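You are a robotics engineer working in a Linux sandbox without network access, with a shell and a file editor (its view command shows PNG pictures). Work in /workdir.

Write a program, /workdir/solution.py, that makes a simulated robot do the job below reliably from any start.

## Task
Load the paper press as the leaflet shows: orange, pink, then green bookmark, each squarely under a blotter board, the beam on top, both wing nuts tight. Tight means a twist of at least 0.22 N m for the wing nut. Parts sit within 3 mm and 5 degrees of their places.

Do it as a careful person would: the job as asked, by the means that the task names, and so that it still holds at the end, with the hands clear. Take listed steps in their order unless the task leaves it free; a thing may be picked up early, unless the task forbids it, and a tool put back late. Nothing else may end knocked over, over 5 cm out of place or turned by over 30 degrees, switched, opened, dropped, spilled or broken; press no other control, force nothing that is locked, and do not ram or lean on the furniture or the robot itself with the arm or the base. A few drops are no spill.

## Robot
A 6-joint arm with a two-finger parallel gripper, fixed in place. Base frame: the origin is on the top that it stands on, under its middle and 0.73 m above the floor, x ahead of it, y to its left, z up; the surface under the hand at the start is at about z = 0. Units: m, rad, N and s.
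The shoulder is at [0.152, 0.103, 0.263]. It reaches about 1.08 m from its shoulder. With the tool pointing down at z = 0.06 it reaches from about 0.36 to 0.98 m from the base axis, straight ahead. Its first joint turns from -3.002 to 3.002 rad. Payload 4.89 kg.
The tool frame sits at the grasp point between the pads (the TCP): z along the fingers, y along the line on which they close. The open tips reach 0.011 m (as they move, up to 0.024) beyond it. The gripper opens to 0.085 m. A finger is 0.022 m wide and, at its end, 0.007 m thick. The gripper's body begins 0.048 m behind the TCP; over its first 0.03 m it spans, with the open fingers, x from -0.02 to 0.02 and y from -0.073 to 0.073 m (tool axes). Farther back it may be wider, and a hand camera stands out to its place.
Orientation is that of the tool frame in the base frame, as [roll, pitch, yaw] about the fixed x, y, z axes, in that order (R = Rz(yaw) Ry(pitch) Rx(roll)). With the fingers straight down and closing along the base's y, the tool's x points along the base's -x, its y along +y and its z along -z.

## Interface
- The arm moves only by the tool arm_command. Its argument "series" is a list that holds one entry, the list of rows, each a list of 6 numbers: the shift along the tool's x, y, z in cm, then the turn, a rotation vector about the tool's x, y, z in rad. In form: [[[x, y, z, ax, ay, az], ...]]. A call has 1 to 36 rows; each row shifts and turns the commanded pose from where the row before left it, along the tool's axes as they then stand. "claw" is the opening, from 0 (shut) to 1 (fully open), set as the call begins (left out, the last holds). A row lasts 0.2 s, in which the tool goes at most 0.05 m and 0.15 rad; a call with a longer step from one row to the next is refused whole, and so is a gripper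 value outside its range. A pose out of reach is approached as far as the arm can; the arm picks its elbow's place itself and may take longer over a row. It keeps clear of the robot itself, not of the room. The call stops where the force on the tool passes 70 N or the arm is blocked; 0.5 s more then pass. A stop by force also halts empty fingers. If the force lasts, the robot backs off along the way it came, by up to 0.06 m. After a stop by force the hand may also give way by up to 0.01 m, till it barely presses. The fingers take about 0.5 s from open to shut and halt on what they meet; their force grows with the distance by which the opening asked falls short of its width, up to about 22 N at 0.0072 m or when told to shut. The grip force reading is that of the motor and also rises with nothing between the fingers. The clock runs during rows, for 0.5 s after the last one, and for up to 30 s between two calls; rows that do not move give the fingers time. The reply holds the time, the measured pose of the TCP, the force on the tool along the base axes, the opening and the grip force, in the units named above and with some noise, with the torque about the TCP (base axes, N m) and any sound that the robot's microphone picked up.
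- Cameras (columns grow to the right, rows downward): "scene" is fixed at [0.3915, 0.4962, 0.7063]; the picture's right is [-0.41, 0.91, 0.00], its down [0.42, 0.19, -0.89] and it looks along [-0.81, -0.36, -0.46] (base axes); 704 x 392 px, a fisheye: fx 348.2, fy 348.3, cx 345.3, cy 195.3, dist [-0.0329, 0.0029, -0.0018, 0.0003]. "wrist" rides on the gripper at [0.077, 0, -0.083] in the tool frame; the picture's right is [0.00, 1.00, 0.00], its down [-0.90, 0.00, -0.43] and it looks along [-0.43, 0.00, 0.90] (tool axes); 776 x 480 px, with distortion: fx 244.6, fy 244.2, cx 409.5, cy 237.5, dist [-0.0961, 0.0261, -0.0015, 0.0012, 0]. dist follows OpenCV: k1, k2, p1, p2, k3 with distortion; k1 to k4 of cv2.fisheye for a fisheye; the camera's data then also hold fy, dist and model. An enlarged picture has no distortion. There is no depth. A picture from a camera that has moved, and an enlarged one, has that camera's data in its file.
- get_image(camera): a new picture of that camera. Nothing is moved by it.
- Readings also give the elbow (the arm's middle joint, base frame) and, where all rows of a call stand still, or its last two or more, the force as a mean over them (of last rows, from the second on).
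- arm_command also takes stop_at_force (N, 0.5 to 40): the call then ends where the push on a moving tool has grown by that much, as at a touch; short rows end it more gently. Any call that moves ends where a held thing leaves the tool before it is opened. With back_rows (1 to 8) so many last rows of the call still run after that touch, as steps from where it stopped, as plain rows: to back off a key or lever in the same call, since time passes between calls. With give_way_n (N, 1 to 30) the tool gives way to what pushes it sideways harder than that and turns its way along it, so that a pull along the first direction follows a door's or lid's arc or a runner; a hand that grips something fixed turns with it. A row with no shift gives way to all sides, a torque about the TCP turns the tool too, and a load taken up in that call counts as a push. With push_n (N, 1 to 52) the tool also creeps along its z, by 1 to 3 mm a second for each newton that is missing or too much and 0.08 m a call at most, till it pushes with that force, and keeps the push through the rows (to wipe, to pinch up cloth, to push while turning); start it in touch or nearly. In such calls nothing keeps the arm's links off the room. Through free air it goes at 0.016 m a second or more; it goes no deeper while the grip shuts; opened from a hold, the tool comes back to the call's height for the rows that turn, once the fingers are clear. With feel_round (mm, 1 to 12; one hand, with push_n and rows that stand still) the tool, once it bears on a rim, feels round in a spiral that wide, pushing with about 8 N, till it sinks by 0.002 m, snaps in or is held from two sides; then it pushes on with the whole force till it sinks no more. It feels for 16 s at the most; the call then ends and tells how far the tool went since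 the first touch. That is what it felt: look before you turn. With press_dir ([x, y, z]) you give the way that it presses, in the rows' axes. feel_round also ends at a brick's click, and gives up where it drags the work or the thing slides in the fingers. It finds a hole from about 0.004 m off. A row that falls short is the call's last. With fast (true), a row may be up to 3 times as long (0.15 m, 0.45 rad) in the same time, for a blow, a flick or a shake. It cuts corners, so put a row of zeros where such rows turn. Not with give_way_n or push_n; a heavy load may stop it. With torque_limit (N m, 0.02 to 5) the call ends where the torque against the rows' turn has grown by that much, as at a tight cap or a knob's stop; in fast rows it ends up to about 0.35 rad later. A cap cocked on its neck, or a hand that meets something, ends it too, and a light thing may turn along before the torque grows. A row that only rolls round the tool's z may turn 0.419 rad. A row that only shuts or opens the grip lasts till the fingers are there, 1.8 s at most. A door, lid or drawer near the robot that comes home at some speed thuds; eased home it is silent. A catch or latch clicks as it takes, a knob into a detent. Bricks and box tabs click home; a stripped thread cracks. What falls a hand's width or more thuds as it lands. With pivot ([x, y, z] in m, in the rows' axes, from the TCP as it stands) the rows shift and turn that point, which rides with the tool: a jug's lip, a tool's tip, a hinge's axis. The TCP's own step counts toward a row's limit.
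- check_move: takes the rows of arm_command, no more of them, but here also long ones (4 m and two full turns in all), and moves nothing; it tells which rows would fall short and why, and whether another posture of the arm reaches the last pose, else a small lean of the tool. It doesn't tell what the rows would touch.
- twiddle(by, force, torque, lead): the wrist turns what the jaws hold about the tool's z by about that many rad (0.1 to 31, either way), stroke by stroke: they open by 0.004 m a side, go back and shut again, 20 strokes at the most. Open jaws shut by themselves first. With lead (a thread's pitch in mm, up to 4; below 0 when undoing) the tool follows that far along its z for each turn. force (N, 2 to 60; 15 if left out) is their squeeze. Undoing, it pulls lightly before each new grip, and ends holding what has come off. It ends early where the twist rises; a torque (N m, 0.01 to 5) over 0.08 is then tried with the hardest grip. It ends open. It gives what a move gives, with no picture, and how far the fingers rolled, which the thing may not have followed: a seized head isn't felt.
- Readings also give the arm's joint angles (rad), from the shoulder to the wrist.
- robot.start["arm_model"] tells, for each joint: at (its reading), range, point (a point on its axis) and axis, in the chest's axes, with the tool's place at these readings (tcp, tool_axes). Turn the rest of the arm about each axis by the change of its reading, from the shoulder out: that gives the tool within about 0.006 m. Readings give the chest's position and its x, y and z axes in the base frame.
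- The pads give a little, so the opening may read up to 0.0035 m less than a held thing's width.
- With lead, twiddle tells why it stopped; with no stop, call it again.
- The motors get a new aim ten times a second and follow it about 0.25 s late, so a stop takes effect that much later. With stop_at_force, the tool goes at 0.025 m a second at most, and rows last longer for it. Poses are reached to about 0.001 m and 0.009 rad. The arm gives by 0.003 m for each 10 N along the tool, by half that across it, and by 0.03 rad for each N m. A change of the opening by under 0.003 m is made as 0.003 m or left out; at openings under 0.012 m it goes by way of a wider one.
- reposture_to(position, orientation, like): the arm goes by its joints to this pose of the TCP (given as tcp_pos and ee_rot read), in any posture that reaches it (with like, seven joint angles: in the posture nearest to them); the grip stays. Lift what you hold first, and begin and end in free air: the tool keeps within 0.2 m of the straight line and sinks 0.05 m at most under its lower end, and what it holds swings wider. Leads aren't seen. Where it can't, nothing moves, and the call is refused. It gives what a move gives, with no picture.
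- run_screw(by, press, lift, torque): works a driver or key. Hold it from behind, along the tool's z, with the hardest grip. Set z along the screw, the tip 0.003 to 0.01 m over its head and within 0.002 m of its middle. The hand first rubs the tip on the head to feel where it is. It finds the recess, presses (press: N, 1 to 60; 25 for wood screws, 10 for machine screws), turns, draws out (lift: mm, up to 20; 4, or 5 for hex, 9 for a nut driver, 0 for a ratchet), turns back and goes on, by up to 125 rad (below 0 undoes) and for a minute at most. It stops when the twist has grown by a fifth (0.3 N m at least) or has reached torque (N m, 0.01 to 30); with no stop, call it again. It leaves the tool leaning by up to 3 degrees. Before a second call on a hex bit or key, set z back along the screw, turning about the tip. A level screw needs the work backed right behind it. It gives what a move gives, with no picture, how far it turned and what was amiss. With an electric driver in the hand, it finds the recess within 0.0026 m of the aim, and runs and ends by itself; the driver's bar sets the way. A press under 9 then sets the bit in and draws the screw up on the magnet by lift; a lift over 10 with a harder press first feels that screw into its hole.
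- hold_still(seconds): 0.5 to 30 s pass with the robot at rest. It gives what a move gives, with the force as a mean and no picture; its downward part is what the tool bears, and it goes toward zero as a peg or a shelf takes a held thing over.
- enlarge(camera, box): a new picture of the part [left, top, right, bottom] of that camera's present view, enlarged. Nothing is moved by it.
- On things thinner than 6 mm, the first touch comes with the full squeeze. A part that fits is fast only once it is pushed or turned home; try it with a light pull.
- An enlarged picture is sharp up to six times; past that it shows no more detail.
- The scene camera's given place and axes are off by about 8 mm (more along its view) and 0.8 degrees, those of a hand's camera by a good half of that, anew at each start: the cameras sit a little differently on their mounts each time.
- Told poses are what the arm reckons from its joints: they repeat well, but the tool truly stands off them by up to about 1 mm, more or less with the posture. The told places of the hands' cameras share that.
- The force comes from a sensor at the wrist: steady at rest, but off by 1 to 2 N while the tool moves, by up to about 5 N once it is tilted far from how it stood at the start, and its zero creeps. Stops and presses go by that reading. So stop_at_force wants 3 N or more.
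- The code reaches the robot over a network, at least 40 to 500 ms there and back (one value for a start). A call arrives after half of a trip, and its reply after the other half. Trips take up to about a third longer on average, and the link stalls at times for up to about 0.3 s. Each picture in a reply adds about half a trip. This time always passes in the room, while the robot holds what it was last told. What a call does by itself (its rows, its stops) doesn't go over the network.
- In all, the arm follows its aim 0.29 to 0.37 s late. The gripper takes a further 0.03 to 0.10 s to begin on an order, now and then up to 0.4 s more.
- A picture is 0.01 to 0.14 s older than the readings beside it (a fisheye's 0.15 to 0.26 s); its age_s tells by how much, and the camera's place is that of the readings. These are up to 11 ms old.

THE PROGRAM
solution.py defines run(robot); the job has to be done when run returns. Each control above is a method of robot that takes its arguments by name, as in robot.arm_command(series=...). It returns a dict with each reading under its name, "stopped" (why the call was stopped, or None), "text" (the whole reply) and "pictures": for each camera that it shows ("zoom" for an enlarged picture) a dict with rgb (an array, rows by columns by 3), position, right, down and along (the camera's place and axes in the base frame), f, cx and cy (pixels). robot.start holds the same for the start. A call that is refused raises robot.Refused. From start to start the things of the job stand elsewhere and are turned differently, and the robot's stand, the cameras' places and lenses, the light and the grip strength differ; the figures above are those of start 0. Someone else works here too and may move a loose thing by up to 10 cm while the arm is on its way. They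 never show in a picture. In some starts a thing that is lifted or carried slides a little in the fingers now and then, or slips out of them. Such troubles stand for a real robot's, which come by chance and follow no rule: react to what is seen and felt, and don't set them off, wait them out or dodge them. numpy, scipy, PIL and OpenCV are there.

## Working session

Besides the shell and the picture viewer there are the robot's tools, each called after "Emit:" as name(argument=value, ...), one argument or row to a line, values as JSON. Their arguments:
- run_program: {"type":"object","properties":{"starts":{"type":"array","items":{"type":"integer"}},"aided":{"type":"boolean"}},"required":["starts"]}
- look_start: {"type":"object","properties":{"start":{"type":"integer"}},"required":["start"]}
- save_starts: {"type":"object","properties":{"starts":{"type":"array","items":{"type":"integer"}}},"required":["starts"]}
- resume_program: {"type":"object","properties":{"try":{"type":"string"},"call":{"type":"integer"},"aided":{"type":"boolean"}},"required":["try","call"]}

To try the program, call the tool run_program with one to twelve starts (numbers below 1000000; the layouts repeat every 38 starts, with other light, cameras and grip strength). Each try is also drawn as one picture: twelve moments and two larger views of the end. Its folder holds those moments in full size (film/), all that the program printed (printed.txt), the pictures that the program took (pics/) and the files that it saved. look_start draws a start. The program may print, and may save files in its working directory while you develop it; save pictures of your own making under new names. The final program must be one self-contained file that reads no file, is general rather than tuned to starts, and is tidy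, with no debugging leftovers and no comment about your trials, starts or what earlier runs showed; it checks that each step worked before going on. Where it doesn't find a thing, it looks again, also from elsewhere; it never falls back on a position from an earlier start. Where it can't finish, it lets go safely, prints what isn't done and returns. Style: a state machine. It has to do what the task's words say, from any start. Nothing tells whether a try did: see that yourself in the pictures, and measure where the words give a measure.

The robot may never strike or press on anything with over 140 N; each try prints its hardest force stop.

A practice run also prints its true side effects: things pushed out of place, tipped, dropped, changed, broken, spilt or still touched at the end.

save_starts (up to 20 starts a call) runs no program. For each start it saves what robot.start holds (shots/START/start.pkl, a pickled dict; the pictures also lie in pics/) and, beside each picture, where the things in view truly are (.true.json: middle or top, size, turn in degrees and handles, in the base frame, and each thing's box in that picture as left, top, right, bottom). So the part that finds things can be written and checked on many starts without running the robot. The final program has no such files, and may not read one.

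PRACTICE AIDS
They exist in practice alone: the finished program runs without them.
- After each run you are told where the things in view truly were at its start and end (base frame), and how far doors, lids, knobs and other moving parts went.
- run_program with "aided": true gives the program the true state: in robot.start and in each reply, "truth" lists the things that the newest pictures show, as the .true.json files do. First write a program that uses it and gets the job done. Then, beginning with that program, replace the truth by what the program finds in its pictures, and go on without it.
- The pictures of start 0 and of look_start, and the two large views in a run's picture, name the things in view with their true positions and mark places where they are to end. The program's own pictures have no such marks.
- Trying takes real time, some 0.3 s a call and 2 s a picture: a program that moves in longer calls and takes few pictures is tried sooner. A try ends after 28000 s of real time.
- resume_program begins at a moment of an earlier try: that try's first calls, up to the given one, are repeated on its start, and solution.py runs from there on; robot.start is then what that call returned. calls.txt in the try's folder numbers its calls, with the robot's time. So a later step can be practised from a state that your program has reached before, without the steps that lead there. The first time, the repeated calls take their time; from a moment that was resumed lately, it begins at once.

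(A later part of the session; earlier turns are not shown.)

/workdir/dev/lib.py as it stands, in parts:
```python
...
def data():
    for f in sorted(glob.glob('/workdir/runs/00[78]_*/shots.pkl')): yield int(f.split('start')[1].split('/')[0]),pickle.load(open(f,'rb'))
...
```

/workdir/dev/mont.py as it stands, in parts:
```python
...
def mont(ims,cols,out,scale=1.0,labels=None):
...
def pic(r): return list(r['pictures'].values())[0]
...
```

```bash
cd /workdir && cat src/20_vision.py
```

```text
# ---------------------------------------------------------------- pictures

class Camera:
    """What is learnt about the hand camera: its error on the mount and its colour cast."""

    def __init__(self):
        self.mount = np.zeros(6)
        self.cast = np.zeros(3)


class View:
    """One picture of the hand camera, with the tool's pose when it was taken."""

    def __init__(self, picture, camera, tool, opening):
        self.camera, self.tool = camera, tool
        self.rgb = np.asarray(picture["rgb"], np.float32)
        left, _, right = np.linalg.svd(np.array([picture[k] for k in ("right", "down", "along")]).T)
        self.told = pose(picture["position"], left @ right)
        self.focal = np.array([picture["f"], picture.get("fy", picture["f"])], float)
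        self.centre = np.array([picture["cx"], picture["cy"]], float) - 0.5
        self.dist = picture.get("dist")
        self.hidden = np.zeros(self.rgb.shape[:2], np.uint8)
        for low, high in hand_boxes(opening)[:-1]:
            self.hide(apply(tool, box_corners(low, high)))

    @property
    def frame(self):
        return nudged(self.told, self.camera.mount)

    def project(self, points):
        local = apply(inverse(self.frame), points)
        xy = np.clip(local[..., :2] / np.maximum(local[..., 2:], 1e-3), -4, 4)
        if self.dist is not None:
            k1, k2, p1, p2, k3 = self.dist
            x, y = xy[..., 0], xy[..., 1]
            r2 = x * x + y * y
            gain = 1 + r2 * (k1 + r2 * (k2 + r2 * k3))
            xy = np.stack([x * gain + 2 * p1 * x * y + p2 * (r2 + 2 * x * x),
                           y * gain + p1 * (r2 + 2 * y * y) + 2 * p2 * x * y], -1)
        return xy * self.focal + self.centre

    def sample(self, image, pixels):
        grid = np.asarray(pixels, np.float32).reshape(len(pixels), -1, 2)
        values = cv2.remap(image, grid, None, cv2.INTER_LINEAR, borderMode=cv2.BORDER_REPLICATE)
        return values.reshape(pixels.shape[:-1] + image.shape[2:])

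    def hide(self, points):
        """Marks what a convex body covers in the picture."""
        blends = np.linspace(0, 1, 5)[:, None, None, None]
        points = (points[:, None] * blends + points[None] * (1 - blends)).reshape(-1, 3)
        hull = cv2.convexHull(np.round(self.project(points)).astype(np.int32))
        cv2.fillConvexPoly(self.hidden, hull, 1)
        cv2.polylines(self.hidden, [hull], True, 1, 5)

    def sees(self, pixels, margin=3):
        height, width = self.hidden.shape
        inside = ((pixels >= margin) & (pixels <= (width - 1 - margin, height - 1 - margin))).all(-1)
        index = np.clip(np.round(pixels), 0, (width - 1, height - 1)).astype(int)
        return inside & (self.hidden[index[..., 1], index[..., 0]] == 0)

    def colour(self, rgb):
        """Logarithmic colour without the camera's cast."""
        return np.log(rgb + 8) - self.camera.cast

    def from_above(self, middle, half, height, step):
        """The plane at that height, redrawn as a map: colours, what is seen, the points."""
        xs, ys = (np.arange(c - h, c + h, step) for c, h in zip(middle[:2], np.broadcast_to(half, 2)))
        points = np.stack([*np.meshgrid(xs, ys), np.full((len(ys), len(xs)), height)], -1)
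        pixels = self.project(points)
        blur = 0.45 * step * self.focal[0] / max(self.frame[2, 3] - height, 0.05)
        smooth = cv2.GaussianBlur(self.rgb, (0, 0), max(blur, 0.5))
        return self.sample(smooth, pixels), self.sees(pixels), points


# ---------------------------------------------------------------- edge models

STEP, LINE = 0, 1


class Edges:
    """Points on a flat part's edges, each with the way off the part's face, its sort
    (a step in colour or a printed line) and the side or hole that it belongs to."""

    def __init__(self):
        self.rows, self.groups = [], 0

    def add(self, points, ways, sort, span):
        for point, way in zip(points, ways):
            self.rows.append((*point, *way, sort, span, self.groups))
        self.groups += 1
        table = np.array(self.rows)
        self.points, self.ways = table[:, :3], table[:, 3:6]
        self.sort, self.span, self.group = table[:, 6], table[:, 7], table[:, 8].astype(int)
        return self

    def rectangle(self, length, width, sort=STEP):
        for way, along, reach, run, count in ((Y, X, width, length, 22), (X, Y, length, width, 10)):
            steps = np.linspace(-1, 1, count)[:, None] * (run / 2 - 0.005)
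            for side in (-1, 1):
                self.add(side * way * reach / 2 + steps * along, [side * way] * count, sort, 1.8)
        return self

    def circles(self, x, y, z, radius, outward):
        angles = np.arange(12) * np.pi / 6
        rays = np.stack([np.cos(angles), np.sin(angles), 0 * angles], 1)
        for side in (-1, 1):
            self.add((side * x, y, z) + radius * rays, rays if outward else -rays, STEP, 0.4)
        return self

    def seen_in(self, view, frame):
        """The points, their pixels, the normals there and the pixels for each mm."""
        world, ways = apply(frame, self.points), self.ways @ frame[:3, :3].T
        pixels = view.project(world)
        along = view.project(world + MM * np.cross(frame[:3, 2], ways)) - pixels
        across = view.project(world + MM * ways) - pixels
        normals = unit(along[:, ::-1] * (1, -1))
        scale = (across * normals).sum(1)
        return (self.points, pixels, normals * np.sign(scale)[:, None], np.abs(scale) + 1e-6,
                along * self.span[:, None], self.sort, self.group)


MODEL = {kind: Edges().rectangle(*SIZE[kind][:2]) for kind in SIZE}
MODEL["base"] = Edges().rectangle(0.2484, 0.0886).rectangle(*OUTLINE, LINE)     # its edges are rounded
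MODEL["press"] = Edges().rectangle(0.2484, 0.0886).circles(STUD_X, 0, STUD_TOP, 0.00305, True)
MODEL["board"].rectangle(*OUTLINE, LINE).circles(STUD_X, 0, 0, HOLE_R, False)
MODEL["beam"].circles(STUD_X, 0, 0, HOLE_R, False)
MODEL["outline"] = Edges().rectangle(*OUTLINE, LINE)


class Matches:
    """Where the edges of a model are found in one picture, within reach (mm) of a pose."""

    def __init__(self, view, model, frame, reach):
        self.view = view
        self.points, pixels, self.normals, self.scale, along, sort, self.group = model.seen_in(view, frame)
        self.visible = view.sees(pixels)
        window = np.maximum(reach * self.scale, 1.5)
        limit = np.ceil(window[self.visible].max(initial=2)) + 8
        steps = np.arange(-limit, limit + 0.1, 0.5)
        grid = (pixels[:, None, None] + steps[:, None, None] * self.normals[:, None, None]
                + np.linspace(-1, 1, 5)[:, None] * along[:, None, None])
        profile = view.sample(view.rgb, grid).mean(2)
        profile = cv2.GaussianBlur(profile, (9, 1), 1.5)
        light = profile.mean(2)
        slope = np.gradient(profile, axis=1) * 2
        change = np.sqrt(slope.mean(2) ** 2 + 5 * slope.var(2))
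        side = int(np.clip(2.4 * np.median(self.scale), 4, 10))
        valley = np.minimum(np.roll(light, side, 1), np.roll(light, -side, 1)) - light
        is_line = (sort == LINE)[:, None]
        response = np.where(is_line, -light, change)
        strength = np.where(is_line, valley / 2, change)
        peak = (response >= np.roll(response, 1, 1)) & (response > np.roll(response, -1, 1))
        strength = np.where(peak & (np.abs(steps) <= window[:, None]), strength, 0)
        floor = 0.8 + 0.008 * light[:, len(steps) // 2]
        share = np.where(is_line, 0.8, 0.45)
        good = strength >= np.maximum(share * strength.max(1, keepdims=True), floor[:, None])
        first = np.clip(good.argmax(1), 1, len(steps) - 2)
        a, b, c = (response[np.arange(len(first)), first + k] for k in (-1, 0, 1))
        offset = steps[first] + 0.25 * (a - c) / np.minimum(a - 2 * b + c, -1e-6)
        self.found = self.visible & good.any(1)
        self.targets = pixels + np.where(self.found, offset, 0)[:, None] * self.normals

    def errors(self, frame):
        """How far each edge point lies off its find, in pixels."""
        return ((self.view.project(apply(frame, self.points)) - self.targets) * self.normals).sum(1)

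    def agree(self, frame, tolerance=0.5):
        return self.found & (np.abs(self.errors(frame)) < np.maximum(tolerance * self.scale, 0.9))


def robust_solve(errors_of, spreads, softness, rounds=4):
    """Parameters that make the errors small.  spreads tell how far each may stray from 0;
    errors well beyond softness count as outliers."""
    spreads = np.asarray(spreads, float)
    x, free = np.zeros(len(spreads)), np.flatnonzero(spreads)
    errors = errors_of(x)
    jacobian = np.stack([(errors_of(1e-5 * np.eye(len(x))[i]) - errors) / 1e-5 for i in free], 1)
    for _ in range(rounds):
        weights = 1 / (1 + (errors / softness) ** 2) ** 2
        normal = jacobian.T @ (jacobian * weights[:, None]) + np.diag(spreads[free] ** -2.0)
        x[free] -= np.linalg.solve(normal, jacobian.T @ (weights * errors) + x[free] / spreads[free] ** 2)
        errors = errors_of(x)
    return x


LYING = (0.02, 0.02, 0, 0, 0, 0.2)              # slides and turns in its plane only
LEVEL = (0.02, 0.02, 0.01, 0, 0, 0.2)           # and may lie higher or lower
FREE = (0.02, 0.02, 0.01, 0.1, 0.1, 0.2)


class Fit:
    """A model laid on the pictures, with the share of its edges that they bear out."""

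    def __init__(self, views, model, frame, freedom, reaches=(5, 3, 1.5, 1)):
        for reach in reaches:
            matches = [Matches(view, model, frame, reach) for view in views]
            softness = np.concatenate([np.maximum(0.5 * reach * m.scale, 0.7)[m.found] for m in matches])
            if len(softness) < 12:
                break
            frame = nudged(frame, robust_solve(
                lambda x: np.concatenate([m.errors(nudged(frame, x))[m.found] for m in matches]),
                freedom, softness))
        self.frame = frame
        self.matches = [Matches(view, model, frame, 1.2) for view in views]
        visible = np.concatenate([m.visible for m in self.matches])
        agree = np.concatenate([m.agree(frame) for m in self.matches])
        group = np.concatenate([m.group for m in self.matches])
        self.seen = visible.mean() if len(visible) else 0.0
        self.score = agree.sum() / max(visible.sum(), 1)
        counts = np.bincount(group, visible)
        self.sides = (np.bincount(group, agree) / np.maximum(counts, 1))[counts > 4]


def calibrate(camera, views, frame):
    """Finds the camera's error on its mount from pictures of the base's printed outline
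    taken from several sides.  Gives the base's pose and the share of points that agree."""
    outline = MODEL["outline"]
    starts = [Fit([view], MODEL["base"], seed, FREE, (8, 5, 3, 1.5, 1)).frame for view, seed in views]
    views = [view for view, _ in views]
    matches = [Matches(view, outline, start, 1.5) for view, start in zip(views, starts)]
    spreads = np.array([0.02, 0.02, 0.03, 0.04, 0.04, 0.04, 0.1, 0.1, 0.0005, 0, 0, 0.5])
    height = SIZE["base"][2]
    for softness in (50, 10, 2, 1, 1):
        mount = camera.mount.copy()
        frame[2, 3] = height

        def errors_of(x):
            camera.mount = mount + x[:6]
            return np.concatenate([m.errors(nudged(frame, x[6:]))[m.found] for m in matches])

        x = robust_solve(errors_of, spreads, softness)
        camera.mount, frame = mount + x[:6], nudged(frame, x[6:])
    return frame, min(m.agree(frame).sum() / len(m.found) for m in matches)


# ---------------------------------------------------------------- finding flat parts

def edge_field(rgb, seen):
    """Edge strength (0 to 1) times the doubled direction of the edge, as two planes."""
    colour = np.log(rgb + 12)
    colour = 3 * colour - 2 * colour.mean(2, keepdims=True)
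    dx, dy = (cv2.Sobel(colour, cv2.CV_32F, i, 1 - i) / 8 for i in (1, 0))
    field = np.stack([(dx * dx - dy * dy).mean(2), (2 * dx * dy).mean(2)], -1)
    field /= (dx * dx + dy * dy).mean(2)[..., None] + 0.025 ** 2
    field *= cv2.erode(seen.astype(np.uint8), np.ones((3, 3)))[..., None]
    return cv2.GaussianBlur(field, (0, 0), 1.0)


def search(view, model, middle, half, height, count):
    """Likely poses of a part that lies flat at about that height, the best first."""
    step = 0.002
    rgb, seen, points = view.from_above(middle, np.add(half, 0.13), height, step)
    field = edge_field(rgb, seen)
    size = [cv2.getOptimalDFTSize(n + 70) for n in seen.shape]
    spectrum = np.fft.fft2(field[..., 0] + 1j * field[..., 1], size)
    weight = 1 / np.sqrt(np.bincount(model.group))[model.group]
    best, best_yaw = np.full(seen.shape, -1.0), np.zeros(seen.shape)
    for yaw in np.radians(np.arange(-180, 0, 2.5)):
        rotation = turn(Z * yaw)
        spots = np.round(model.points @ rotation.T / step).astype(int)
        ways = model.ways @ rotation.T
        pattern = np.zeros(size, np.complex64)
        np.add.at(pattern, (spots[:, 1], spots[:, 0]), weight * (ways[:, 0] + 1j * ways[:, 1]) ** 2)
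        score = np.fft.ifft2(spectrum * np.fft.fft2(pattern).conj()).real[:seen.shape[0], :seen.shape[1]]
        best_yaw[score > best] = yaw
        best = np.maximum(best, score)
    best[(np.abs(points[..., :2] - middle[:2]) > half).any(-1)] = -1
    poses = []
    for _ in range(count):
        row, column = np.unravel_index(best.argmax(), best.shape)
        poses.append(flat_pose(points[row, column], best_yaw[row, column]))
        cv2.circle(best, (int(column), int(row)), 5, -1, -1)
    return poses


def bookmark_mask(colour, kind):
    """Which of these logarithmic colours are that bookmark's."""
    red, green, blue = np.moveaxis(colour, -1, 0)
    if kind == "green":
        return (green - red > 0.10) & (green - blue > -0.02)
    if kind == "pink":
        return (red - green > 0.10) & (blue - green > 0.07)
    return (red - green > 0.20) & (red - blue > 0.62) & (green - blue > 0.15)


def face_colours(view, frame, xs, ys):
    """The colours that the picture shows at a grid of points on a part's top face."""
    pixels = view.project(apply(frame, [(x, y, 0) for x in xs for y in ys]))
    return view.colour(view.sample(view.rgb, pixels)[view.sees(pixels)])


def looks_like(kind, view, frame):
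    """Whether the colours inside a fitted outline are those of that kind of part."""
    face = face_colours(view, frame, np.linspace(-0.068, 0.068, 15), np.linspace(-0.018, 0.018, 5))
    if len(face) < 15:
        return False
    if kind in BOOKMARKS:
        return bookmark_mask(face, kind).mean() > 0.5
    if kind in ("base", "board"):
        return np.median(face[:, 2] - face[:, 0]) > -0.15
    if kind == "beam":
        spots = np.array([-0.002, 0, 0.002])
        holes = [face_colours(view, frame, x + spots, spots) for x in (-STUD_X, STUD_X)]
        dark = all(np.median(hole) < np.median(face) - 0.2 for hole in holes if len(hole))
        return dark and np.median(face[:, 0] - face[:, 1]) > -0.03
    return True


def convincing(kind, view, fit):
    return (fit.seen > 0.55 and fit.score > 0.62 and (fit.sides < 0.3).sum() <= 1
            and looks_like(kind, view, fit.frame))


def find_parts(view, kind, middle, half, heights):
    """All parts of a kind that the picture shows around a place, the clearest first."""
    model, fits = MODEL[kind], []
    for height in heights:
        for seed in search(view, model, np.asarray(middle), half, height, 12):
            if looks_like(kind, view, seed):
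                fit = Fit([view], model, seed, LEVEL)
                if convincing(kind, view, fit):
                    fits.append(fit)
    distinct = []
    for fit in sorted(fits, key=lambda f: -f.score):
        if all(apart(fit.frame, other.frame) > 0.025 for other in distinct):
            distinct.append(fit)
    return distinct
```

```bash
cd /workdir && cat src/30_nuts.py && cat dev/lib.py dev/t_cal.py dev/t_c.py dev/mont.py && cat solution.py | tail -80
```

```text
# ---------------------------------------------------------------- finding wing nuts

def nut_pieces():
    """The corners of the nut's three convex pieces: the hub and the two wings."""
    angles = np.arange(28) * np.pi / 14
    hub = [(r * np.cos(a), r * np.sin(a), z) for a in angles for r, z in ((HUB_R, 0), (HUB_R - 0.0003, HUB_H))]
    wings = [[(side * x, y, z) for x, z in WING for y in (-WING_T / 2, WING_T / 2)] for side in (-1, 1)]
    return [np.array(piece) for piece in (hub, *wings)]


NUT_PIECES = nut_pieces()
NUT_POINTS = np.vstack(NUT_PIECES)


class NutOutline:
    """The edge model of a nut: its silhouette, which depends on the view."""

    @staticmethod
    def seen_in(view, frame):
        scale = view.focal[0] * MM / apply(inverse(view.frame), frame[:3, 3])[2]
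        corners = [view.project(apply(frame, piece)).astype(np.float32) for piece in NUT_PIECES]
        orders = [cv2.convexHull(c, returnPoints=False).ravel() for c in corners]
        points, normals, groups = [], [], []
        for k, (piece, flat, order) in enumerate(zip(NUT_PIECES, corners, orders)):
            ring = np.append(order, order[0])
            runs = np.diff(flat[ring], axis=0)
            ends = np.append(0, np.cumsum(np.linalg.norm(runs, axis=1)))
            for at in np.arange(0.3 * scale, ends[-1], 1.2 * scale):
                i = np.searchsorted(ends, at) - 1
                share = (at - ends[i]) / (ends[i + 1] - ends[i])
                pixel = flat[ring[i]] + share * runs[i]
                if all(cv2.pointPolygonTest(corners[j][orders[j]], tuple(map(float, pixel)), True) < -0.7 * scale
                       for j in range(3) if j != k):
                    normal = unit(runs[i][::-1] * (1, -1))
                    points.append(piece[ring[i]] * (1 - share) + piece[ring[i + 1]] * share)
                    normals.append(normal * np.sign(normal @ (pixel - flat.mean(0))))
                    groups.append(k)
        points, normals = np.array(points), np.array(normals)
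        return (points, view.project(apply(frame, points)), normals, np.full(len(points), scale),
                0.3 * scale * normals[:, ::-1] * (1, -1), np.full(len(points), STEP), np.array(groups))


def brass_map(view, scale):
    """How much each pixel looks like a nut (0 to 1): brass, or a small glare beside brass.
    scale gives the pixels for each mm."""
    rgb = cv2.GaussianBlur(view.rgb, (0, 0), np.clip(0.2 * scale, 0.7, 1.3))
    red, green, blue = np.moveaxis(view.colour(rgb), -1, 0)
    yellow = np.minimum(2 * green - red - blue, 0.6 * (red - blue))
    brass = np.clip((yellow - 0.13) / 0.2, 0, 1) * np.clip((0.42 - (red - green)) / 0.08, 0, 1)
    brass[view.hidden > 0] = 0
    glare = np.clip((rgb[..., :2].min(2) - 228) / 12, 0, 1) * (rgb[..., 2] <= rgb[..., 0] + 4)
    count, labels, stats, _ = cv2.connectedComponentsWithStats((glare > 0).astype(np.uint8))
    beside = np.bincount(labels[cv2.dilate(brass, np.ones((5, 5))) > 0.7], minlength=count) > 0
    keep = beside & (stats[:, cv2.CC_STAT_AREA] < 520 * scale ** 2)
    return np.maximum(brass, glare * keep[labels]).astype(np.float32)


def brass_spots(view, height=0.012):
    """Places where the picture shows a patch of brass of about a nut's size, the best first."""
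    scale = view.focal[0] * MM / (view.frame[2, 3] - height)
    brass = brass_map(view, scale)
    middle = view.frame[:3, 3]
    _, seen, points = view.from_above(middle, 3 * middle[2], height, 0.002)
    patch = view.sample(cv2.GaussianBlur(brass, (0, 0), max(scale, 0.5)), view.project(points)) * seen
    area = 4 * cv2.boxFilter(patch, -1, (15, 15), normalize=False)
    around = 4 * cv2.boxFilter(patch, -1, (41, 41), normalize=False)
    score = cv2.GaussianBlur(np.where(around < 1300, area, 0), (0, 0), 2)
    spots = []
    while score.max() > 45 and len(spots) < 8:
        row, column = np.unravel_index(score.argmax(), score.shape)
        spots.append(points[row, column])
        cv2.circle(score, (int(column), int(row)), 16, 0, -1)
    return spots


class NutView:
    """A close picture reduced to the nut that lies nearest to a place."""

    def __init__(self, view, place):
        self.scale = view.focal[0] * MM / apply(inverse(view.frame), place)[2]
        brass = brass_map(view, self.scale)
        gap = np.ones((int(1.2 * self.scale) | 1,) * 2, np.uint8)
        joined = cv2.morphologyEx((brass > 0.5).astype(np.uint8), cv2.MORPH_CLOSE, gap)
        _, labels, stats, centres = cv2.connectedComponentsWithStats(joined)
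        away = np.linalg.norm(centres - view.project(place), axis=1) / self.scale
        area = stats[:, cv2.CC_STAT_AREA] / self.scale ** 2
        merit = np.where((area > 40) & (area < 1300), area.clip(0, 300) - 8 * away, -np.inf)
        merit[0] = -np.inf
        self.valid = np.isfinite(merit.max())
        best = merit.argmax()
        near = (np.linalg.norm(centres - centres[best], axis=1) < 18 * self.scale) & (area > 10) & (area < 1300)
        near[0] = False
        self.mask = near[labels].astype(np.uint8)
        self.view = copy.copy(view)
        self.view.rgb = np.dstack([200 * np.maximum(brass, cv2.erode(joined, np.ones((3, 3))))] * 3)
        self.shrink = min(1.0, 1.5 / self.scale)
        self.small, self.blind = (cv2.resize(m, None, fx=self.shrink, fy=self.shrink, interpolation=cv2.INTER_AREA) > 0
                                  for m in (self.mask, view.hidden))
        self.centre = np.argwhere(self.mask)[:, ::-1].mean(0) if self.valid else None

    def overlap(self, frame, centred=False):
        """The share of the silhouette of a nut at this pose that matches the picture."""
        drawn = np.zeros(self.small.shape, np.uint8)
        pixels = self.view.project(apply(frame, NUT_POINTS))
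        if centred:
            pixels += self.centre - self.view.project(apply(frame, NUT_MIDDLE))
        corners = np.round(((pixels + 0.5) * self.shrink - 0.5) * 16).astype(np.int32)
        for piece in np.split(corners, np.cumsum([len(p) for p in NUT_PIECES])[:-1]):
            cv2.fillConvexPoly(drawn, cv2.convexHull(piece), 1, shift=4)
        drawn = (drawn > 0) & ~self.blind
        return (drawn & self.small).sum() / max((drawn | self.small).sum(), 1)


NUT_FREE = (0.01, 0.01, 0.01, 0.4, 0.4, 0.4)


def fit_nut(close, seeds, freedom=NUT_FREE, reaches=(4, 3, 2, 1.5, 1, 0.7)):
    """The best fit of a nut to close pictures from these seeds, or None."""
    views = [c.view for c in close]
    fits = [Fit(views, NutOutline, seed, freedom, reaches) for seed in seeds]
    for fit in fits:
        fit.overlap = np.mean([c.overlap(fit.frame) for c in close])
    best = max(fits, key=lambda fit: fit.score + fit.overlap)
    return best if best.score > 0.55 and best.overlap > 0.55 else None


def find_nut(views, place):
    """The nut that two or more close pictures show near a place, however it lies."""
    close = [c for c in (NutView(view, place) for view in views) if c.valid]
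    if len(close) < 2:
        return None
    place = place + robust_solve(
        lambda x: np.concatenate([c.view.project(place + x) - c.centre for c in close]), [0.03] * 3, 1e4)
    guesses = []
    for tilt, spins in ((0, [0]), (30, [0, 45, 90, 135]), (60, [0, 30, 60, 90, 120, 150]),
                        (90, [-45, -22, 0, 22, 45, 90]), (120, [-25, 0, 25, 90]), (150, [0, 90]), (180, [0])):
        for spin in np.radians(spins):
            for yaw in np.radians(np.arange(0, 360 if tilt % 180 else 180, 15)):
                rotation = turn(Z * yaw) @ turn(X * np.radians(tilt)) @ turn(Z * spin)
                guesses.append(pose(place - rotation @ NUT_MIDDLE, rotation))
    merits = [sum(c.overlap(guess, centred=True) for c in close) for guess in guesses]
    return fit_nut(close, [guesses[i] for i in np.argsort(merits)[-8:]])
import sys,glob,pickle,time
sys.path.insert(0,'/workdir/dev')
for _f in sorted(glob.glob('/workdir/src/*.py')): exec(compile(open(_f).read(),_f,'exec'))
from mont import mont,pic
np.set_printoptions(precision=2,suppress=True,linewidth=170)
def mkview(r,cam): return View(pic(r),cam,pose(*r['tool']),r.get('w',.085))
def draw(view,fits,scale=1):
    im=cv2.resize(np.clip(view.rgb,0,255).astype(np.uint8),None,fx=scale,fy=scale)
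    for f in fits:
        for m in f.matches:
            if m.view is view:
                u=view.project(apply(f.frame,m.points));ag=m.agree(f.frame)
                for p,a,v in zip(u,ag,m.visible): cv2.circle(im,tuple(np.round((p+.5)*scale-.5).astype(int)),1,(0,255,0) if a else (255,0,0) if v else (0,0,255),-1)
    return im
def data():
    for f in sorted(glob.glob('/workdir/runs/00[78]_*/shots.pkl')): yield int(f.split('start')[1].split('/')[0]),pickle.load(open(f,'rb'))
NAME={'press base':'base','blotter board':'board','press beam':'beam','beam rest':'beam rest','orange bookmark':'orange','pink bookmark':'pink','green bookmark':'green'}
def truth(T,kind):
    return [flat_pose([*t['centre'][:2],{'base':.03,'beam rest':.008}.get(kind,t['foot_top_z'][1])],np.radians(t['yaw'])) for t in T if NAME.get(t['name'])==kind]
exec(open('/workdir/dev/lib.py').read())
out={}
for s,S in data():
    cam=Camera(); T=S[0][1]['truth']; t0=time.time()
    top=mkview(S[0][1],cam)
    rgb,seen,_=top.from_above(np.array([.15,-.55]),(.3,.4),0,.004); c=np.median(np.log(rgb[seen]+8)-np.log(rgb[seen]+8).mean(1,keepdims=True),0); cam.cast=c.astype(np.float32)
    v=mkview(S[1][1],cam)
    F=find_parts(v,'base',[.2,-.55],(.3,.4),[.03])
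    B=truth(T,'base')[0]
    V=[mkview(r,cam) for t,r in S if t=='cal']
    seeds=[find_parts(w,'base',F[0].frame[:3,3],.03,[.03]) for w in V]
    print(s,c,[round(f.score,2) for f in F],[[round(f.score,2) for f in q] for q in seeds],end=' ')
    if not all(seeds): print('FAIL'); continue
    fr,sc=calibrate(cam,[(w,q[0].frame) for w,q in zip(V,seeds)],F[0].frame.copy())
    print(cam.mount[:3]*1e3,np.degrees(cam.mount[3:]),(fr[:3,3]-B[:3,3])*1e3,round(np.degrees(wrap(yaw_of(fr)-yaw_of(B),np.pi)),1),round(sc,2),round(time.time()-t0,1))
    out[s]=(cam.mount,cam.cast)
pickle.dump(out,open('/workdir/dev/cal.pkl','wb'))
exec(open('/workdir/dev/lib.py').read())
C=pickle.load(open('/workdir/dev/cal.pkl','rb'));ims=[];B=[]
for s,S in data():
    cam=Camera(); cam.mount,cam.cast=C[s]; T=S[0][1]['truth']
    N=[t for t in T if t['name']=='wing nut']; V=[mkview(r,cam) for t,r in S if t=='nut']
    for k in (0,1):
        sp=brass_spots(mkview(S[k][1],cam)); print(s,'spots',[int(1000*min(np.linalg.norm(p[:2]-t['centre'][:2]) for t in N)) for p in sp],end=' ')
    print()
    for i,t in enumerate(N):
        t0=time.time();f=find_nut(V[2*i:2*i+2],np.array(t['centre'])+[.004,-.003,0])
        if f is None: print('   FAIL',t); continue
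        c=apply(f.frame,[0,0,.011])
        print('   ',(c-t['centre'])*1e3,'tilt %.1f (%d) yaw %.1f roll %.1f low %.1f'%(np.degrees(tilt_of(f.frame)),t['tilt'],np.degrees(wrap(yaw_of(f.frame)-np.radians(t['yaw']),np.pi)),np.degrees(np.arcsin(f.frame[2,0])),apply(f.frame,NUT_POINTS)[:,2].min()*1e3),'sc %.2f ov %.2f'%(f.score,f.overlap),round(time.time()-t0,1))
import sys,pickle,numpy as np,cv2
def mont(ims,cols,out,scale=1.0,labels=None):
    h=int(max(i.shape[0] for i in ims)*scale);w=int(max(i.shape[1] for i in ims)*scale)
    rows=(len(ims)+cols-1)//cols
    M=np.zeros((rows*h,cols*w,3),np.uint8)
    for k,i in enumerate(ims):
        if i.ndim==2: i=np.dstack([i]*3)
        i=np.ascontiguousarray(i.astype(np.uint8))
        if scale!=1: i=cv2.resize(i,(int(i.shape[1]*scale),int(i.shape[0]*scale)),interpolation=cv2.INTER_AREA if scale<1 else cv2.INTER_CUBIC)
        if labels: cv2.putText(i,str(labels[k]),(3,14),0,0.5,(255,255,0),1)
        M[(k//cols)*h:(k//cols)*h+i.shape[0],(k%cols)*w:(k%cols)*w+i.shape[1]]=i
    cv2.imwrite(out,M[...,::-1])
def pic(r): return list(r['pictures'].values())[0]
if __name__=='__main__':
    S=pickle.load(open(sys.argv[1],'rb'))
    print([t for t,_ in S])
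    S=[s for s in S if any(s[0].startswith(p) for p in sys.argv[4:])]
    mont([pic(r)['rgb'] for _,r in S],int(sys.argv[2]),'pics/m.png',float(sys.argv[3]),[t for t,_ in S])
    R = Rot.from_euler('z', yaw).as_matrix() @ np.diag([-1., 1., -1.])
    return R @ Rot.from_euler('y', tilt).as_matrix()

class Arm:
    def __init__(s, robot):
        s.r = robot; s.last = robot.start; s.upd(robot.start)
    def upd(s, rep):
        s.last = rep
        if 'tcp_pos' in rep:
            s.p = np.array(rep['tcp_pos'], float); s.R = rot_of(rep)
        return rep
    def rows(s, p, R, step=0.045, astep=0.14, p0=None, R0=None):
        p0 = s.p if p0 is None else p0; R0 = s.R if R0 is None else R0
        d = np.array(p) - p0; rv = Rot.from_matrix(R0.T @ R).as_rotvec()
        n = int(max(1, np.ceil(np.linalg.norm(d) / step), np.ceil(np.linalg.norm(rv) / astep)))
        out = []; Rc = R0
        for i in range(n):
            out.append([float(v) for v in list(Rc.T @ d / n * 100) + list(rv / n)])
            Rc = Rc @ Rot.from_rotvec(rv / n).as_matrix()
        return out
    def go(s, p, R, step=0.045, astep=0.14, **kw):
        rows = s.rows(p, R, step, astep)
        for i in range(0, len(rows), 36):
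            rep = s.upd(s.r.arm_command(series=[rows[i:i + 36]], **kw))
            if rep['stopped']: break
        return rep

def project(pic, P):
    P = np.atleast_2d(P) - pic['position']
    c = np.stack([P @ pic['right'], P @ pic['down'], P @ pic['along']], 1)
    x, y = c[:, 0] / c[:, 2], c[:, 1] / c[:, 2]
    if 'dist' in pic and pic['dist'] is not None:
        k1, k2, p1, p2, k3 = pic['dist']; r2 = x * x + y * y
        s = 1 + r2 * (k1 + r2 * (k2 + r2 * k3))
        x, y = x * s + 2 * p1 * x * y + p2 * (r2 + 2 * x * x), y * s + p1 * (r2 + 2 * y * y) + 2 * p2 * x * y
    return np.stack([pic['f'] * x + pic['cx'], pic.get('fy', pic['f']) * y + pic['cy']], 1)

def wrist_pic(a, ref):
    """predicted wrist camera at the present pose"""
    R0 = rot_of(ref); p0 = np.array(ref['tcp_pos']); w = dict(ref['pictures']['wrist']); D = a.R @ R0.T
    w['position'] = a.p + D @ (w['position'] - p0)
    for k in ('right', 'down', 'along'): w[k] = D @ w[k]
    return w

def zoom_on(a, P, half):
    w = wrist_pic(a, a.r.start); P = np.array(P, float)
    u = project(w, P)[0]; d = np.linalg.norm(P - w['position'])
    hh = max(40, half / d * w['f'] * 1.1); hw = hh * 776 / 480
    box = [int(max(0, u[0] - hw)), int(max(0, u[1] - hh)), int(min(775, u[0] + hw)), int(min(479, u[1] + hh))]
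    r = a.r.enlarge(camera='wrist', box=box); r['box'] = box; r['tool'] = (a.p.copy(), a.R.copy())
    return r

def run(robot):
    a = Arm(robot)
    shots = []
    def keep(tag, r):
        r['tool'] = (a.p.copy(), a.R.copy()); r['w'] = a.last['gripper_width']; shots.append((tag, r)); return r
    def full(tag): return keep(tag, robot.get_image(camera='wrist'))
    def box(tag, b): return keep(tag, robot.enlarge(camera='wrist', box=b))
    def z(tag, P, half): keep(tag, zoom_on(a, P, half))
    def go(p, R, **k):
        rows = a.rows(p, R) + [[0.] * 6]
        r = a.upd(robot.arm_command(series=[rows], **k))
        if r['stopped'] or np.linalg.norm(a.p - p) > .003: print(p, r['text'])
    go([a.p[0], a.p[1], 0.38], a.R)
    go([0.40, -0.53, 0.38], down(0, 0.4)); T = full('top')['truth']
    box('topC', [200, 30, 620, 290])
    get = lambda n: [t for t in T if t['name'] == n]
    B = np.array(get('press base')[0]['centre']); B[2] = 0.03
    go([0.3, B[1], 0.3], down(0))
    for yaw, tilt, h in ((0, 0, .14), (-1.57, 0.3, .2), (-3.14, 0, .14)):
        R = down(yaw, tilt); go(B + [0, 0, h] - (0.04 * down(yaw)[:, 0] if tilt else 0), R); z('cal', B, 0.11 if tilt else 0.085)
    go(B + [0, 0, .16], down(-1.57), claw=66 / 85)
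    for t in get('orange bookmark') + get('press beam') + get('blotter board')[:1]:
        y = np.radians(t['yaw']); c = np.array(t['centre']); go([c[0], c[1], 0.13], down(y)); box(t['name'], [310, 20, 510, 380])
    for t in get('wing nut'):
        c = np.array(t['centre'])
        for dy in (-0.077, 0.03):
            go([c[0], c[1] + dy, 0.13], down(-1.57), claw=1); z('nut', c, 0.02)
    pickle.dump(shots, open('shots.pkl', 'wb'))
```

View /workdir/start0/pics/000_wrist.png

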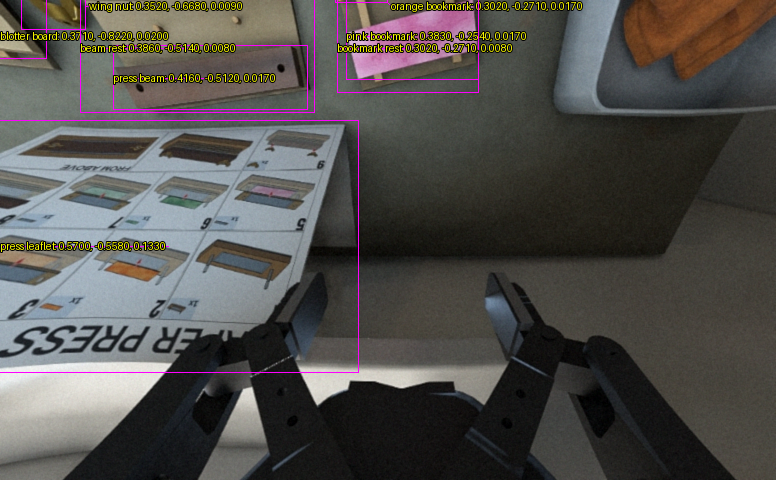

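```bash
cd /workdir && cat tab.py; python -c "
import pickle
s=pickle.load(open('shots/0/start.pkl','rb'))
print(s.keys())
print(s['arm_model'])
print(s['text'])
print({k:v for k,v in s['pictures']['wrist'].items() if k!='rgb'})
"; ls runs/006_start0; cat shots/0/pics/*wrist*.true.json | head -c 2500
```

```text
import json,pickle,numpy as np
names=set()
for s in range(38):
    d=pickle.load(open(f'shots/{s}/start.pkl','rb'))
    th={}
    T=[]
    for c in ('scene','wrist'):
        for t in json.load(open(f'shots/{s}/pics/000_{c}.true.json'))['things']:
            k=(t['name'],tuple(t.get('centre',[0,0,0])))
            if k not in th: th[k]=t
            names.add((t['name'],tuple(t.get('size',[]))))
    print('==',s,d['tcp_pos'])
    print('   '+'|'.join(f"{t['name'].replace(' bookmark','').replace('blotter ','').replace('press ','').replace('wing ','')} {t['centre'][0]*1000:.0f},{t['centre'][1]*1000:.0f} {t.get('yaw',0):.0f}"+(f" t{t['tilt']}" if t.get('tilt') else '') for k,t in sorted(th.items()) if 'rest' not in t['name']))
for n in sorted(names): print(n)
dict_keys(['stopped', 'text', 'time_s', 'tcp_pos', 'ee_rot', 'ft_force', 'wrist_torque', 'gripper_width', 'grip_force', 'joint angles', 'elbow', 'chest position', 'chest axes', 'pictures', 'arm_model'])
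{'at': [-0.72641, 0.19548, 0.0, 1.79961, 1.99421, 1.57027, -0.72606], 'range': [[-2.96706, 2.96706], [-1.65806, 1.95477], [0.0, 0.0], [0.03491, 2.86234], [-1.15192, 4.76475], [-2.96706, 2.96706], [-3.05433, 3.05433]], 'point': [[0.06, 0.0, 0.0], [0.1517, 0.1032, 0.0], [0.1517, 0.1032, 0.0], [0.1263, -0.0496, 0.4169], [0.3934, -0.2868, 0.2556], [0.4778, -0.1919, 0.2556], [0.5525, -0.2582, 0.1555]], 'axis': [[0.0, 0.0, 1.0], [0.6641, 0.7476, 0.0], [0.0, 0.0, 0.0], [0.6641, 0.7476, 0.0], [-0.6641, -0.7476, 0.0], [-0.7476, 0.6641, 0.0008], [-0.0002, 0.001, -1.0]], 'slides': [False, False, False, False, False, False, False], 'tcp': [0.5525, -0.2581, 0.0135], 'tool_axes': [[-1.0, 0.0003, 0.0002], [0.0003, 1.0, 0.001], [-0.0002, 0.001, -1.0]]}
time_s: 0.0
tcp_pos: [0.5525, -0.258, 0.2765]
ee_rot: [3.14, 0.0, 3.141]
ft_force: [0.0, 0.0, 0.0]
wrist_torque: [0.0, 0.0, 0.0]
gripper_width: 0.0852
grip_force: 0.0
joint angles: [-0.726, 0.195, 0.0, 1.799, 1.995, 1.571, -0.726]
elbow: [0.126, -0.0499, 0.6799]
chest position: [0.0001, 0.0001, 0.2631]
chest axes: [[1.0, 0.0, 0.0], [0.0, 1.0, 0.0], [0.0, 0.0, 1.0]]
{'position': array([ 0.4753, -0.259 ,  0.3589]), 'right': array([4.0e-04, 1.0e+00, 2.3e-03]), 'down': array([ 0.9024, -0.0014,  0.4309]), 'along': array([ 0.4309,  0.002 , -0.9024]), 'f': 244.6, 'cx': 409.5, 'cy': 237.5, 'fy': 244.2, 'dist': array([-0.0961,  0.0261, -0.0015,  0.0012,  0.    ]), 'model': 'radial', 'age_s': 0.017}
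calls.txt
film
film.png
pics
printed.txt
shots.pkl
solution.py
{"time_s": 0.0, "things": [{"name": "press base", "centre": [0.251, -0.547, 0.046], "size": [0.25, 0.09, 0.092], "yaw": -87.0, "tilt": 0, "foot_top_z": [0.0, 0.092]}, {"name": "orange bookmark", "centre": [0.302, -0.271, 0.017], "size": [0.15, 0.05, 0.002], "yaw": -78.0, "tilt": 0, "foot_top_z": [0.016, 0.018], "box": [335, -13, 387, 2]}, {"name": "blotter board", "centre": [0.208, -0.827, 0.02], "size": [0.226, 0.056, 0.008], "yaw": -88.0, "tilt": 0, "foot_top_z": [0.016, 0.024]}, {"name": "pink bookmark", "centre": [0.383, -0.254, 0.017], "size": [0.15, 0.05, 0.002], "yaw": -78.0, "tilt": 0, "foot_top_z": [0.016, 0.018], "box": [346, -1, 478, 79]}, {"name": "blotter board", "centre": [0.289, -0.825, 0.02], "size": [0.226, 0.056, 0.008], "yaw": -88.0, "tilt": 0, "foot_top_z": [0.016, 0.024]}, {"name": "green bookmark", "centre": [0.222, -0.288, 0.017], "size": [0.15, 0.05, 0.002], "yaw": -78.0, "tilt": 0, "foot_top_z": [0.016, 0.018]}, {"name": "blotter board", "centre": [0.371, -0.822, 0.02], "size": [0.226, 0.056, 0.008], "yaw": -88.0, "tilt": 0, "foot_top_z": [0.016, 0.024], "box": [-58, -41, 46, 58]}, {"name": "press beam", "centre": [0.416, -0.512, 0.017], "size": [0.23, 0.044, 0.018], "yaw": -85.0, "tilt": 0, "foot_top_z": [0.008, 0.026], "box": [113, 45, 307, 109]}, {"name": "wing nut", "centre": [0.352, -0.668, 0.009], "size": [0.041, 0.018, 0.022], "yaw": -85.0, "tilt": 90, "foot_top_z": [0.0, 0.018], "box": [21, -15, 85, 29]}, {"name": "wing nut", "centre": [0.09, -0.628, 0.009], "size": [0.041, 0.018, 0.022], "yaw": -162.0, "tilt": 90, "foot_top_z": [0.0, 0.018]}, {"name": "press leaflet", "centre": [0.57, -0.558, 0.133], "size": [0.42, 0.193, 0.265], "yaw": -91.0, "tilt": 0, "foot_top_z": [0.0, 0.265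], "box": [-18, 120, 358, 372]}, {"name": "bookmark rest", "centre": [0.302, -0.271, 0.008], "size": [0.15, 0.24, 0.016], "yaw": -78.0, "tilt": 0, "foot_top_z": [0.0, 0.016], "box": [337, -13, 478, 92]}, {"name": "beam rest", "centre": [0.386, -0.514, 0.008], "size": [0.24, 0.11, 0.016], "yaw": -85.0, "tilt": 0, "foot_top_z": [0.0, 0.016], "box": [80, -24, 314, 112]}]}
```

```bash
cd /workdir && python - <<'E'
exec(open('dev/lib.py').read())
ims=[];L=[]
for s,S in data():
    if s in (14,19,23,28,2,12): ims.append(pic(S[1][1])['rgb']);L.append(s)
mont(ims,2,'pics/m.png',1,L)
E
python tab.py | grep -v "^(" | cut -c1-330 | head -80
```

```text
== 0 [0.5525, -0.258, 0.2765]
   board 208,-827 -88|board 289,-825 -88|board 371,-822 -88|green 222,-288 -78|orange 302,-271 -78|pink 383,-254 -78|base 251,-547 -87|beam 416,-512 -85|leaflet 570,-558 -91|nut 90,-628 -162 t90|nut 352,-668 -85 t90
== 1 [0.4103, -0.2311, 0.2817]
   board 227,-818 -87|board 309,-814 -87|board 391,-811 -87|green 235,-266 -94|orange 317,-272 -94|orange t-shirt 301,53 0|pink 399,-278 -94|base 241,-544 -92|beam 415,-530 -90|leaflet 556,-534 -89|shirt basket 310,50 0|nut 117,-386 -23 t90|nut 144,-603 -23 t90
== 2 [0.4142, -0.2478, 0.3082]
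   board 215,-817 -83|board 296,-808 -83|board 378,-798 -83|green 210,-278 -91|orange 292,-280 -91|orange t-shirt 301,53 0|pink 374,-281 -91|base 245,-530 -90|beam 415,-530 -90|leaflet 560,-551 -91|shirt basket 310,50 0|nut 302,-628 91 t90|nut 333,-402 52 t90
== 3 [0.1142, -0.6241, 0.258]
   board 227,-846 -79|board 308,-831 -79|board 388,-816 -79|green 216,-289 -77|orange 296,-270 -77|pink 376,-251 -77|base 246,-530 -87|beam 415,-530 -90|nut 131,-556 4 t90|nut 351,-439 69 t90
== 4 [0.1833, -0.567, 0.3039]
   board 214,-861 -95|board 296,-869 -95|board 377,-877 -95|green 222,-311 -103|orange 302,-330 -103|pink 381,-349 -103|base 241,-599 -90|beam 415,-580 -90|leaflet 571,-580 -91|nut 152,-652 -65 t90|nut 314,-588 103 t90
== 5 [-0.1775, -0.7554, 0.2766]
   board 224,-803 -82|board 305,-792 -82|board 386,-781 -82|green 210,-277 -87|orange 292,-273 -87|pink 374,-270 -87|base 245,-530 -90|beam 415,-530 -90|nut 159,-495 18 t90|nut 316,-472 -80 t90
== 6 [0.038, -0.4678, 0.3492]
   board 241,-762 -92|board 323,-765 -92|board 405,-768 -92|green 238,-229 -98|orange 319,-240 -98|pink 400,-251 -98|base 245,-480 -90|beam 415,-480 -90|nut 119,-385 102 t90|nut 340,-585 150 t90
== 7 [0.4291, -0.2309, 0.3095]
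   board 237,-819 -94|board 319,-824 -94|board 401,-830 -94|green 237,-274 -90|orange 319,-274 -90|orange t-shirt 301,53 0|pink 401,-274 -90|base 245,-530 -90|beam 415,-530 -90|leaflet 562,-530 -89|shirt basket 310,50 0|nut 38,-641 144 t90|nut 118,-581 132 t90
== 8 [0.3964, -0.4065, 0.3124]
   board 234,-772 -92|board 316,-774 -92|board 398,-777 -92|green 242,-237 -86|orange 324,-231 -86|pink 406,-224 -86|base 248,-485 -92|beam 415,-480 -90|leaflet 568,-453 -92|nut 111,-535 155 t90|nut 338,-615 -55 t90
== 9 [0.2439, -0.4982, 0.2971]
   board 237,-793 -96|board 319,-802 -96|board 400,-811 -96|green 207,-289 -87|orange 289,-285 -87|pink 371,-280 -87|base 245,-530 -90|beam 417,-509 -87|leaflet 565,-519 -91|nut 137,-475 -80 t90|nut 324,-525 121 t90
== 10 [0.3348, -0.3258, 0.2591]
   board 208,-797 -101|board 288,-813 -101|board 369,-829 -101|green 233,-280 -88|orange 315,-277 -88|orange t-shirt 301,53 0|pink 397,-274 -88|base 245,-530 -90|beam 415,-530 -90|leaflet 557,-526 -90|shirt basket 310,50 0|nut 332,-633 14 t90|nut 360,-385 4 t90
== 11 [0.172, -0.4208, 0.3412]
   board 219,-728 -86|board 301,-722 -86|board 383,-716 -86|green 212,-166 -95|orange 294,-173 -95|pink 376,-181 -95|base 256,-440 -89|beam 419,-428 -87|nut 70,-492 -33 t90|nut 135,-447 53 t90
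== 12 [0.4575, -0.1925, 0.3206]
   board 245,-715 -89|board 327,-714 -89|board 409,-713 -89|green 208,-191 -86|orange 290,-186 -86|pink 372,-181 -86|base 245,-430 -90|beam 415,-430 -90|leaflet 565,-413 -90|nut 113,-503 173 t90|nut 337,-570 -174
== 13 [0.5868, -0.2057, 0.3061]
   board 239,-741 -89|board 321,-739 -89|board 403,-737 -89|green 220,-227 -85|orange 302,-220 -85|pink 383,-213 -85|base 249,-483 -91|beam 416,-467 -92|leaflet 566,-497 -92|nut 347,-541 91 t90|nut 355,-464 -107 t90
== 14 [0.5267, -0.2486, 0.2679]
   board 212,-873 -95|board 294,-880 -95|board 375,-886 -95|green 227,-330 -94|orange 309,-336 -94|orange t-shirt 301,3 0|pink 390,-342 -94|base 245,-598 -89|beam 415,-580 -90|leaflet 564,-570 -92|shirt basket 310,0 0|nut 352,-552 70 t90|nut 357,-630 -90
== 15 [-0.1922, -0.7519, 0.3061]
   board 234,-808 -88|board 316,-805 -88|board 397,-802 -88|green 220,-271 -92|orange 301,-274 -92|pink 383,-278 -92|base 245,-530 -90|beam 419,-530 -95|nut 127,-700 166 t90|nut 337,-544 -89 t90
== 16 [-0.0071, -0.4738, 0.324]
   board 234,-731 -91|board 316,-732 -91|board 398,-733 -91|green 240,-189 -88|orange 322,-186 -88|pink 404,-183 -88|base 245,-430 -90|beam 416,-446 -95|nut 139,-496 -105 t90|nut 147,-394 -32 t90
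== 17 [0.0311, -0.5939, 0.2779]
   board 221,-819 -93|board 303,-824 -93|board 385,-829 -93|green 234,-293 -86|orange 316,-288 -86|pink 398,-282 -86|base 240,-555 -90|beam 415,-530 -90|nut 33,-631 10 t90|nut 136,-619 -132 t90
== 18 [0.1419, -0.5655, 0.3238]
   board 229,-819 -88|board 311,-817 -88|board 393,-814 -88|green 233,-285 -90|orange 315,-285 -90|pink 397,-285 -90|base 245,-530 -90|beam 417,-520 -88|nut 145,-359 -20 t90|nut 319,-608 -130 t90
== 19 [0.3123, -0.4551, 0.3351]
   board 234,-825 -93|board 316,-829 -93|board 398,-833 -93|green 216,-261 -99|orange 297,-274 -99|pink 378,-287 -99|base 245,-530 -90|beam 415,-530 -90|leaflet 564,-547 -89|nut 340,-396 -19|nut 358,-557 69 t90
== 20 [-0.1181, -0.7674, 0.2656]
   board 231,-796 -91|board 313,-798 -91|board 395,-799 -91|green 210,-296 -82|orange 291,-285 -82|pink 372,-274 -82|base 245,-530 -90|beam 415,-530 -90|nut 107,-638 -21 t90|nut 324,-654 58 t90
== 21 [0.3118, -0.4484, 0.3286]
   board 204,-816 -83|board 286,-806 -83|board 367,-796 -83|green 239,-268 -99|orange 320,-281 -99|pink 401,-293 -99|base 245,-530 -90|beam 417,-532 -95|leaflet 567,-517 -90|nut 93,-585 -79 t90|nut 326,-473 153 t90
== 22 [0.3955, -0.2951, 0.2972]
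   board 242,-771 -87|board 324,-766 -87|board 405,-761 -87|green 216,-212 -97|orange 297,-221 -97|pink 379,-231 -97|base 245,-480 -90|beam 415,-480 -90|leaflet 572,-453 -90|nut 5,-611 -46 t90|nut 335,-368 121 t90
== 23 [0.1678, -0.4287, 0.3026]
   board 220,-831 -88|board 302,-827 -88|board 384,-824 -88|green 237,-282 -85|orange 319,-275 -85|pink 401,-268 -85|base 245,-530 -90|beam 416,-555 -88|nut 328,-414 -26 t90|nut 343,-626 80 t90
== 24 [-0.0385, -0.5592, 0.2772]
   board 233,-805 -90|board 315,-805 -90|board 397,-806 -90|green 217,-284 -86|orange 299,-278 -86|pink 381,-272 -86|base 254,-546 -87|beam 415,-530 -90|nut 149,-434 1 t90|nut 356,-648 -97 t90
== 25 [-0.1545, -0.7601, 0.3234]
   board 208,-815 -91|board 290,-817 -91|board 372,-819 -91|green 216,-289 -88|orange 298,-286 -88|pink 380,-283 -88|base 250,-553 -95|beam 415,-530 -90|nut 337,-488 72 t90|nut 367,-400 86 t90
== 26 [0.3568, -0.3996, 0.248]
   board 240,-857 -86|board 321,-852 -86|board 403,-847 -86|green 226,-295 -110|orange 303,-323 -110|pink 380,-351 -110|base 251,-594 -92|beam 415,-580 -90|leaflet 563,-605 -90|nut 344,-542 -86 t90|nut 352,-655 14 t90
== 27 [0.4307, -0.3895, 0.2904]
   board 210,-835 -82|board 291,-824 -82|board 373,-813 -82|green 235,-289 -89|orange 317,-288 -89|pink 399,-287 -89|base 249,-551 -97|beam 415,-530 -90|leaflet 566,-537 -93|nut 349,-409 -153 t90|nut 355,-623 -21 t90
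== 28 [0.3867, -0.4491, 0.3135]
   board 234,-861 -83|board 315,-851 -83|board 396,-841 -83|green 235,-309 -98|orange 317,-320 -98|pink 398,-331 -98|base 245,-580 -90|beam 415,-580 -90|leaflet 570,-588 -91|nut 144,-535 -141 t90|nut 313,-676 -120 t122
== 29 [-0.1424, -0.7628, 0.2529]
   board 222,-815 -94|board 304,-820 -94|board 386,-826 -94|green 231,-265 -98|orange 312,-277 -98|pink 393,-288 -98|base 243,-551 -89|beam 415,-530 -90|nut 124,-731 89 t90|nut 346,-527 -158 t90
== 30 [0.0844, -0.5047, 0.2535]
   board 206,-858 -84|board 288,-849 -84|board 369,-840 -84|green 224,-326 -92|orange 306,-330 -92|pink 388,-333 -92|base 245,-580 -90|beam 415,-580 -90|nut 135,-507 35 t90|nut 346,-445 -156 t90
== 31 [0.1229, -0.4385, 0.3532]
   board 222,-791 -82|board 303,-779 -82|board 384,-768 -82|green 239,-230 -91|orange 320,-232 -91|pink 402,-234 -91|base 240,-482 -93|beam 415,-480 -90|nut 329,-622 167 t90|nut 346,-377 -165 t90
== 32 [0.3063, -0.3403, 0.2622]
   board 235,-866 -91|board 317,-867 -91|board 399,-869 -91|green 244,-303 -103|orange 324,-321 -103|orange t-shirt 301,3 0|pink 404,-339 -103|base 245,-580 -90|beam 416,-601 -97|leaflet 570,-550 -90|shirt basket 310,0 0|nut 141,-697 119 t90|nut 329,-710 93 t90
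== 33 [0.1929, -0.4381, 0.2805]
   board 213,-833 -82|board 295,-822 -82|board 376,-810 -82|green 217,-275 -90|orange 299,-275 -90|pink 381,-274 -90|base 245,-530 -90|beam 415,-530 -90|leaflet 566,-542 -89|nut 155,-439 -146 t90|nut 324,-411 91 t90
== 34 [0.3139, -0.3261, 0.2561]
   board 248,-741 -88|board 330,-738 -88|board 412,-736 -88|green 240,-228 -91|orange 322,-229 -91|pink 404,-231 -91|base 245,-480 -90|beam 415,-480 -90|leaflet 572,-463 -91|nut 136,-402 100 t90|nut 341,-504 -72 t90
== 35 [0.4827, -0.3639, 0.3529]
   board 242,-865 -91|board 324,-867 -91|board 406,-869 -91|green 233,-335 -90|orange 315,-335 -90|pink 397,-335 -90|base 242,-595 -87|beam 420,-552 -92|leaflet 572,-582 -91|nut 134,-627 -30 t90|nut 142,-496 143 t90
== 36 [-0.2161, -0.7453, 0.2266]
   board 237,-828 -89|board 319,-826 -89|board 401,-825 -89|green 233,-285 -90|orange 315,-285 -90|pink 397,-285 -90|base 265,-533 -91|beam 417,-546 -92|nut 140,-465 -93 t90|nut 165,-569 123 t90
== 37 [0.348, -0.3453, 0.2954]
   board 241,-725 -96|board 323,-734 -96|board 404,-743 -96|green 210,-199 -83|orange 291,-189 -83|pink 373,-179 -83|base 258,-431 -87|beam 415,-430 -90|leaflet 575,-418 -89|nut 104,-558 17 t90|nut 357,-380 -90
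```

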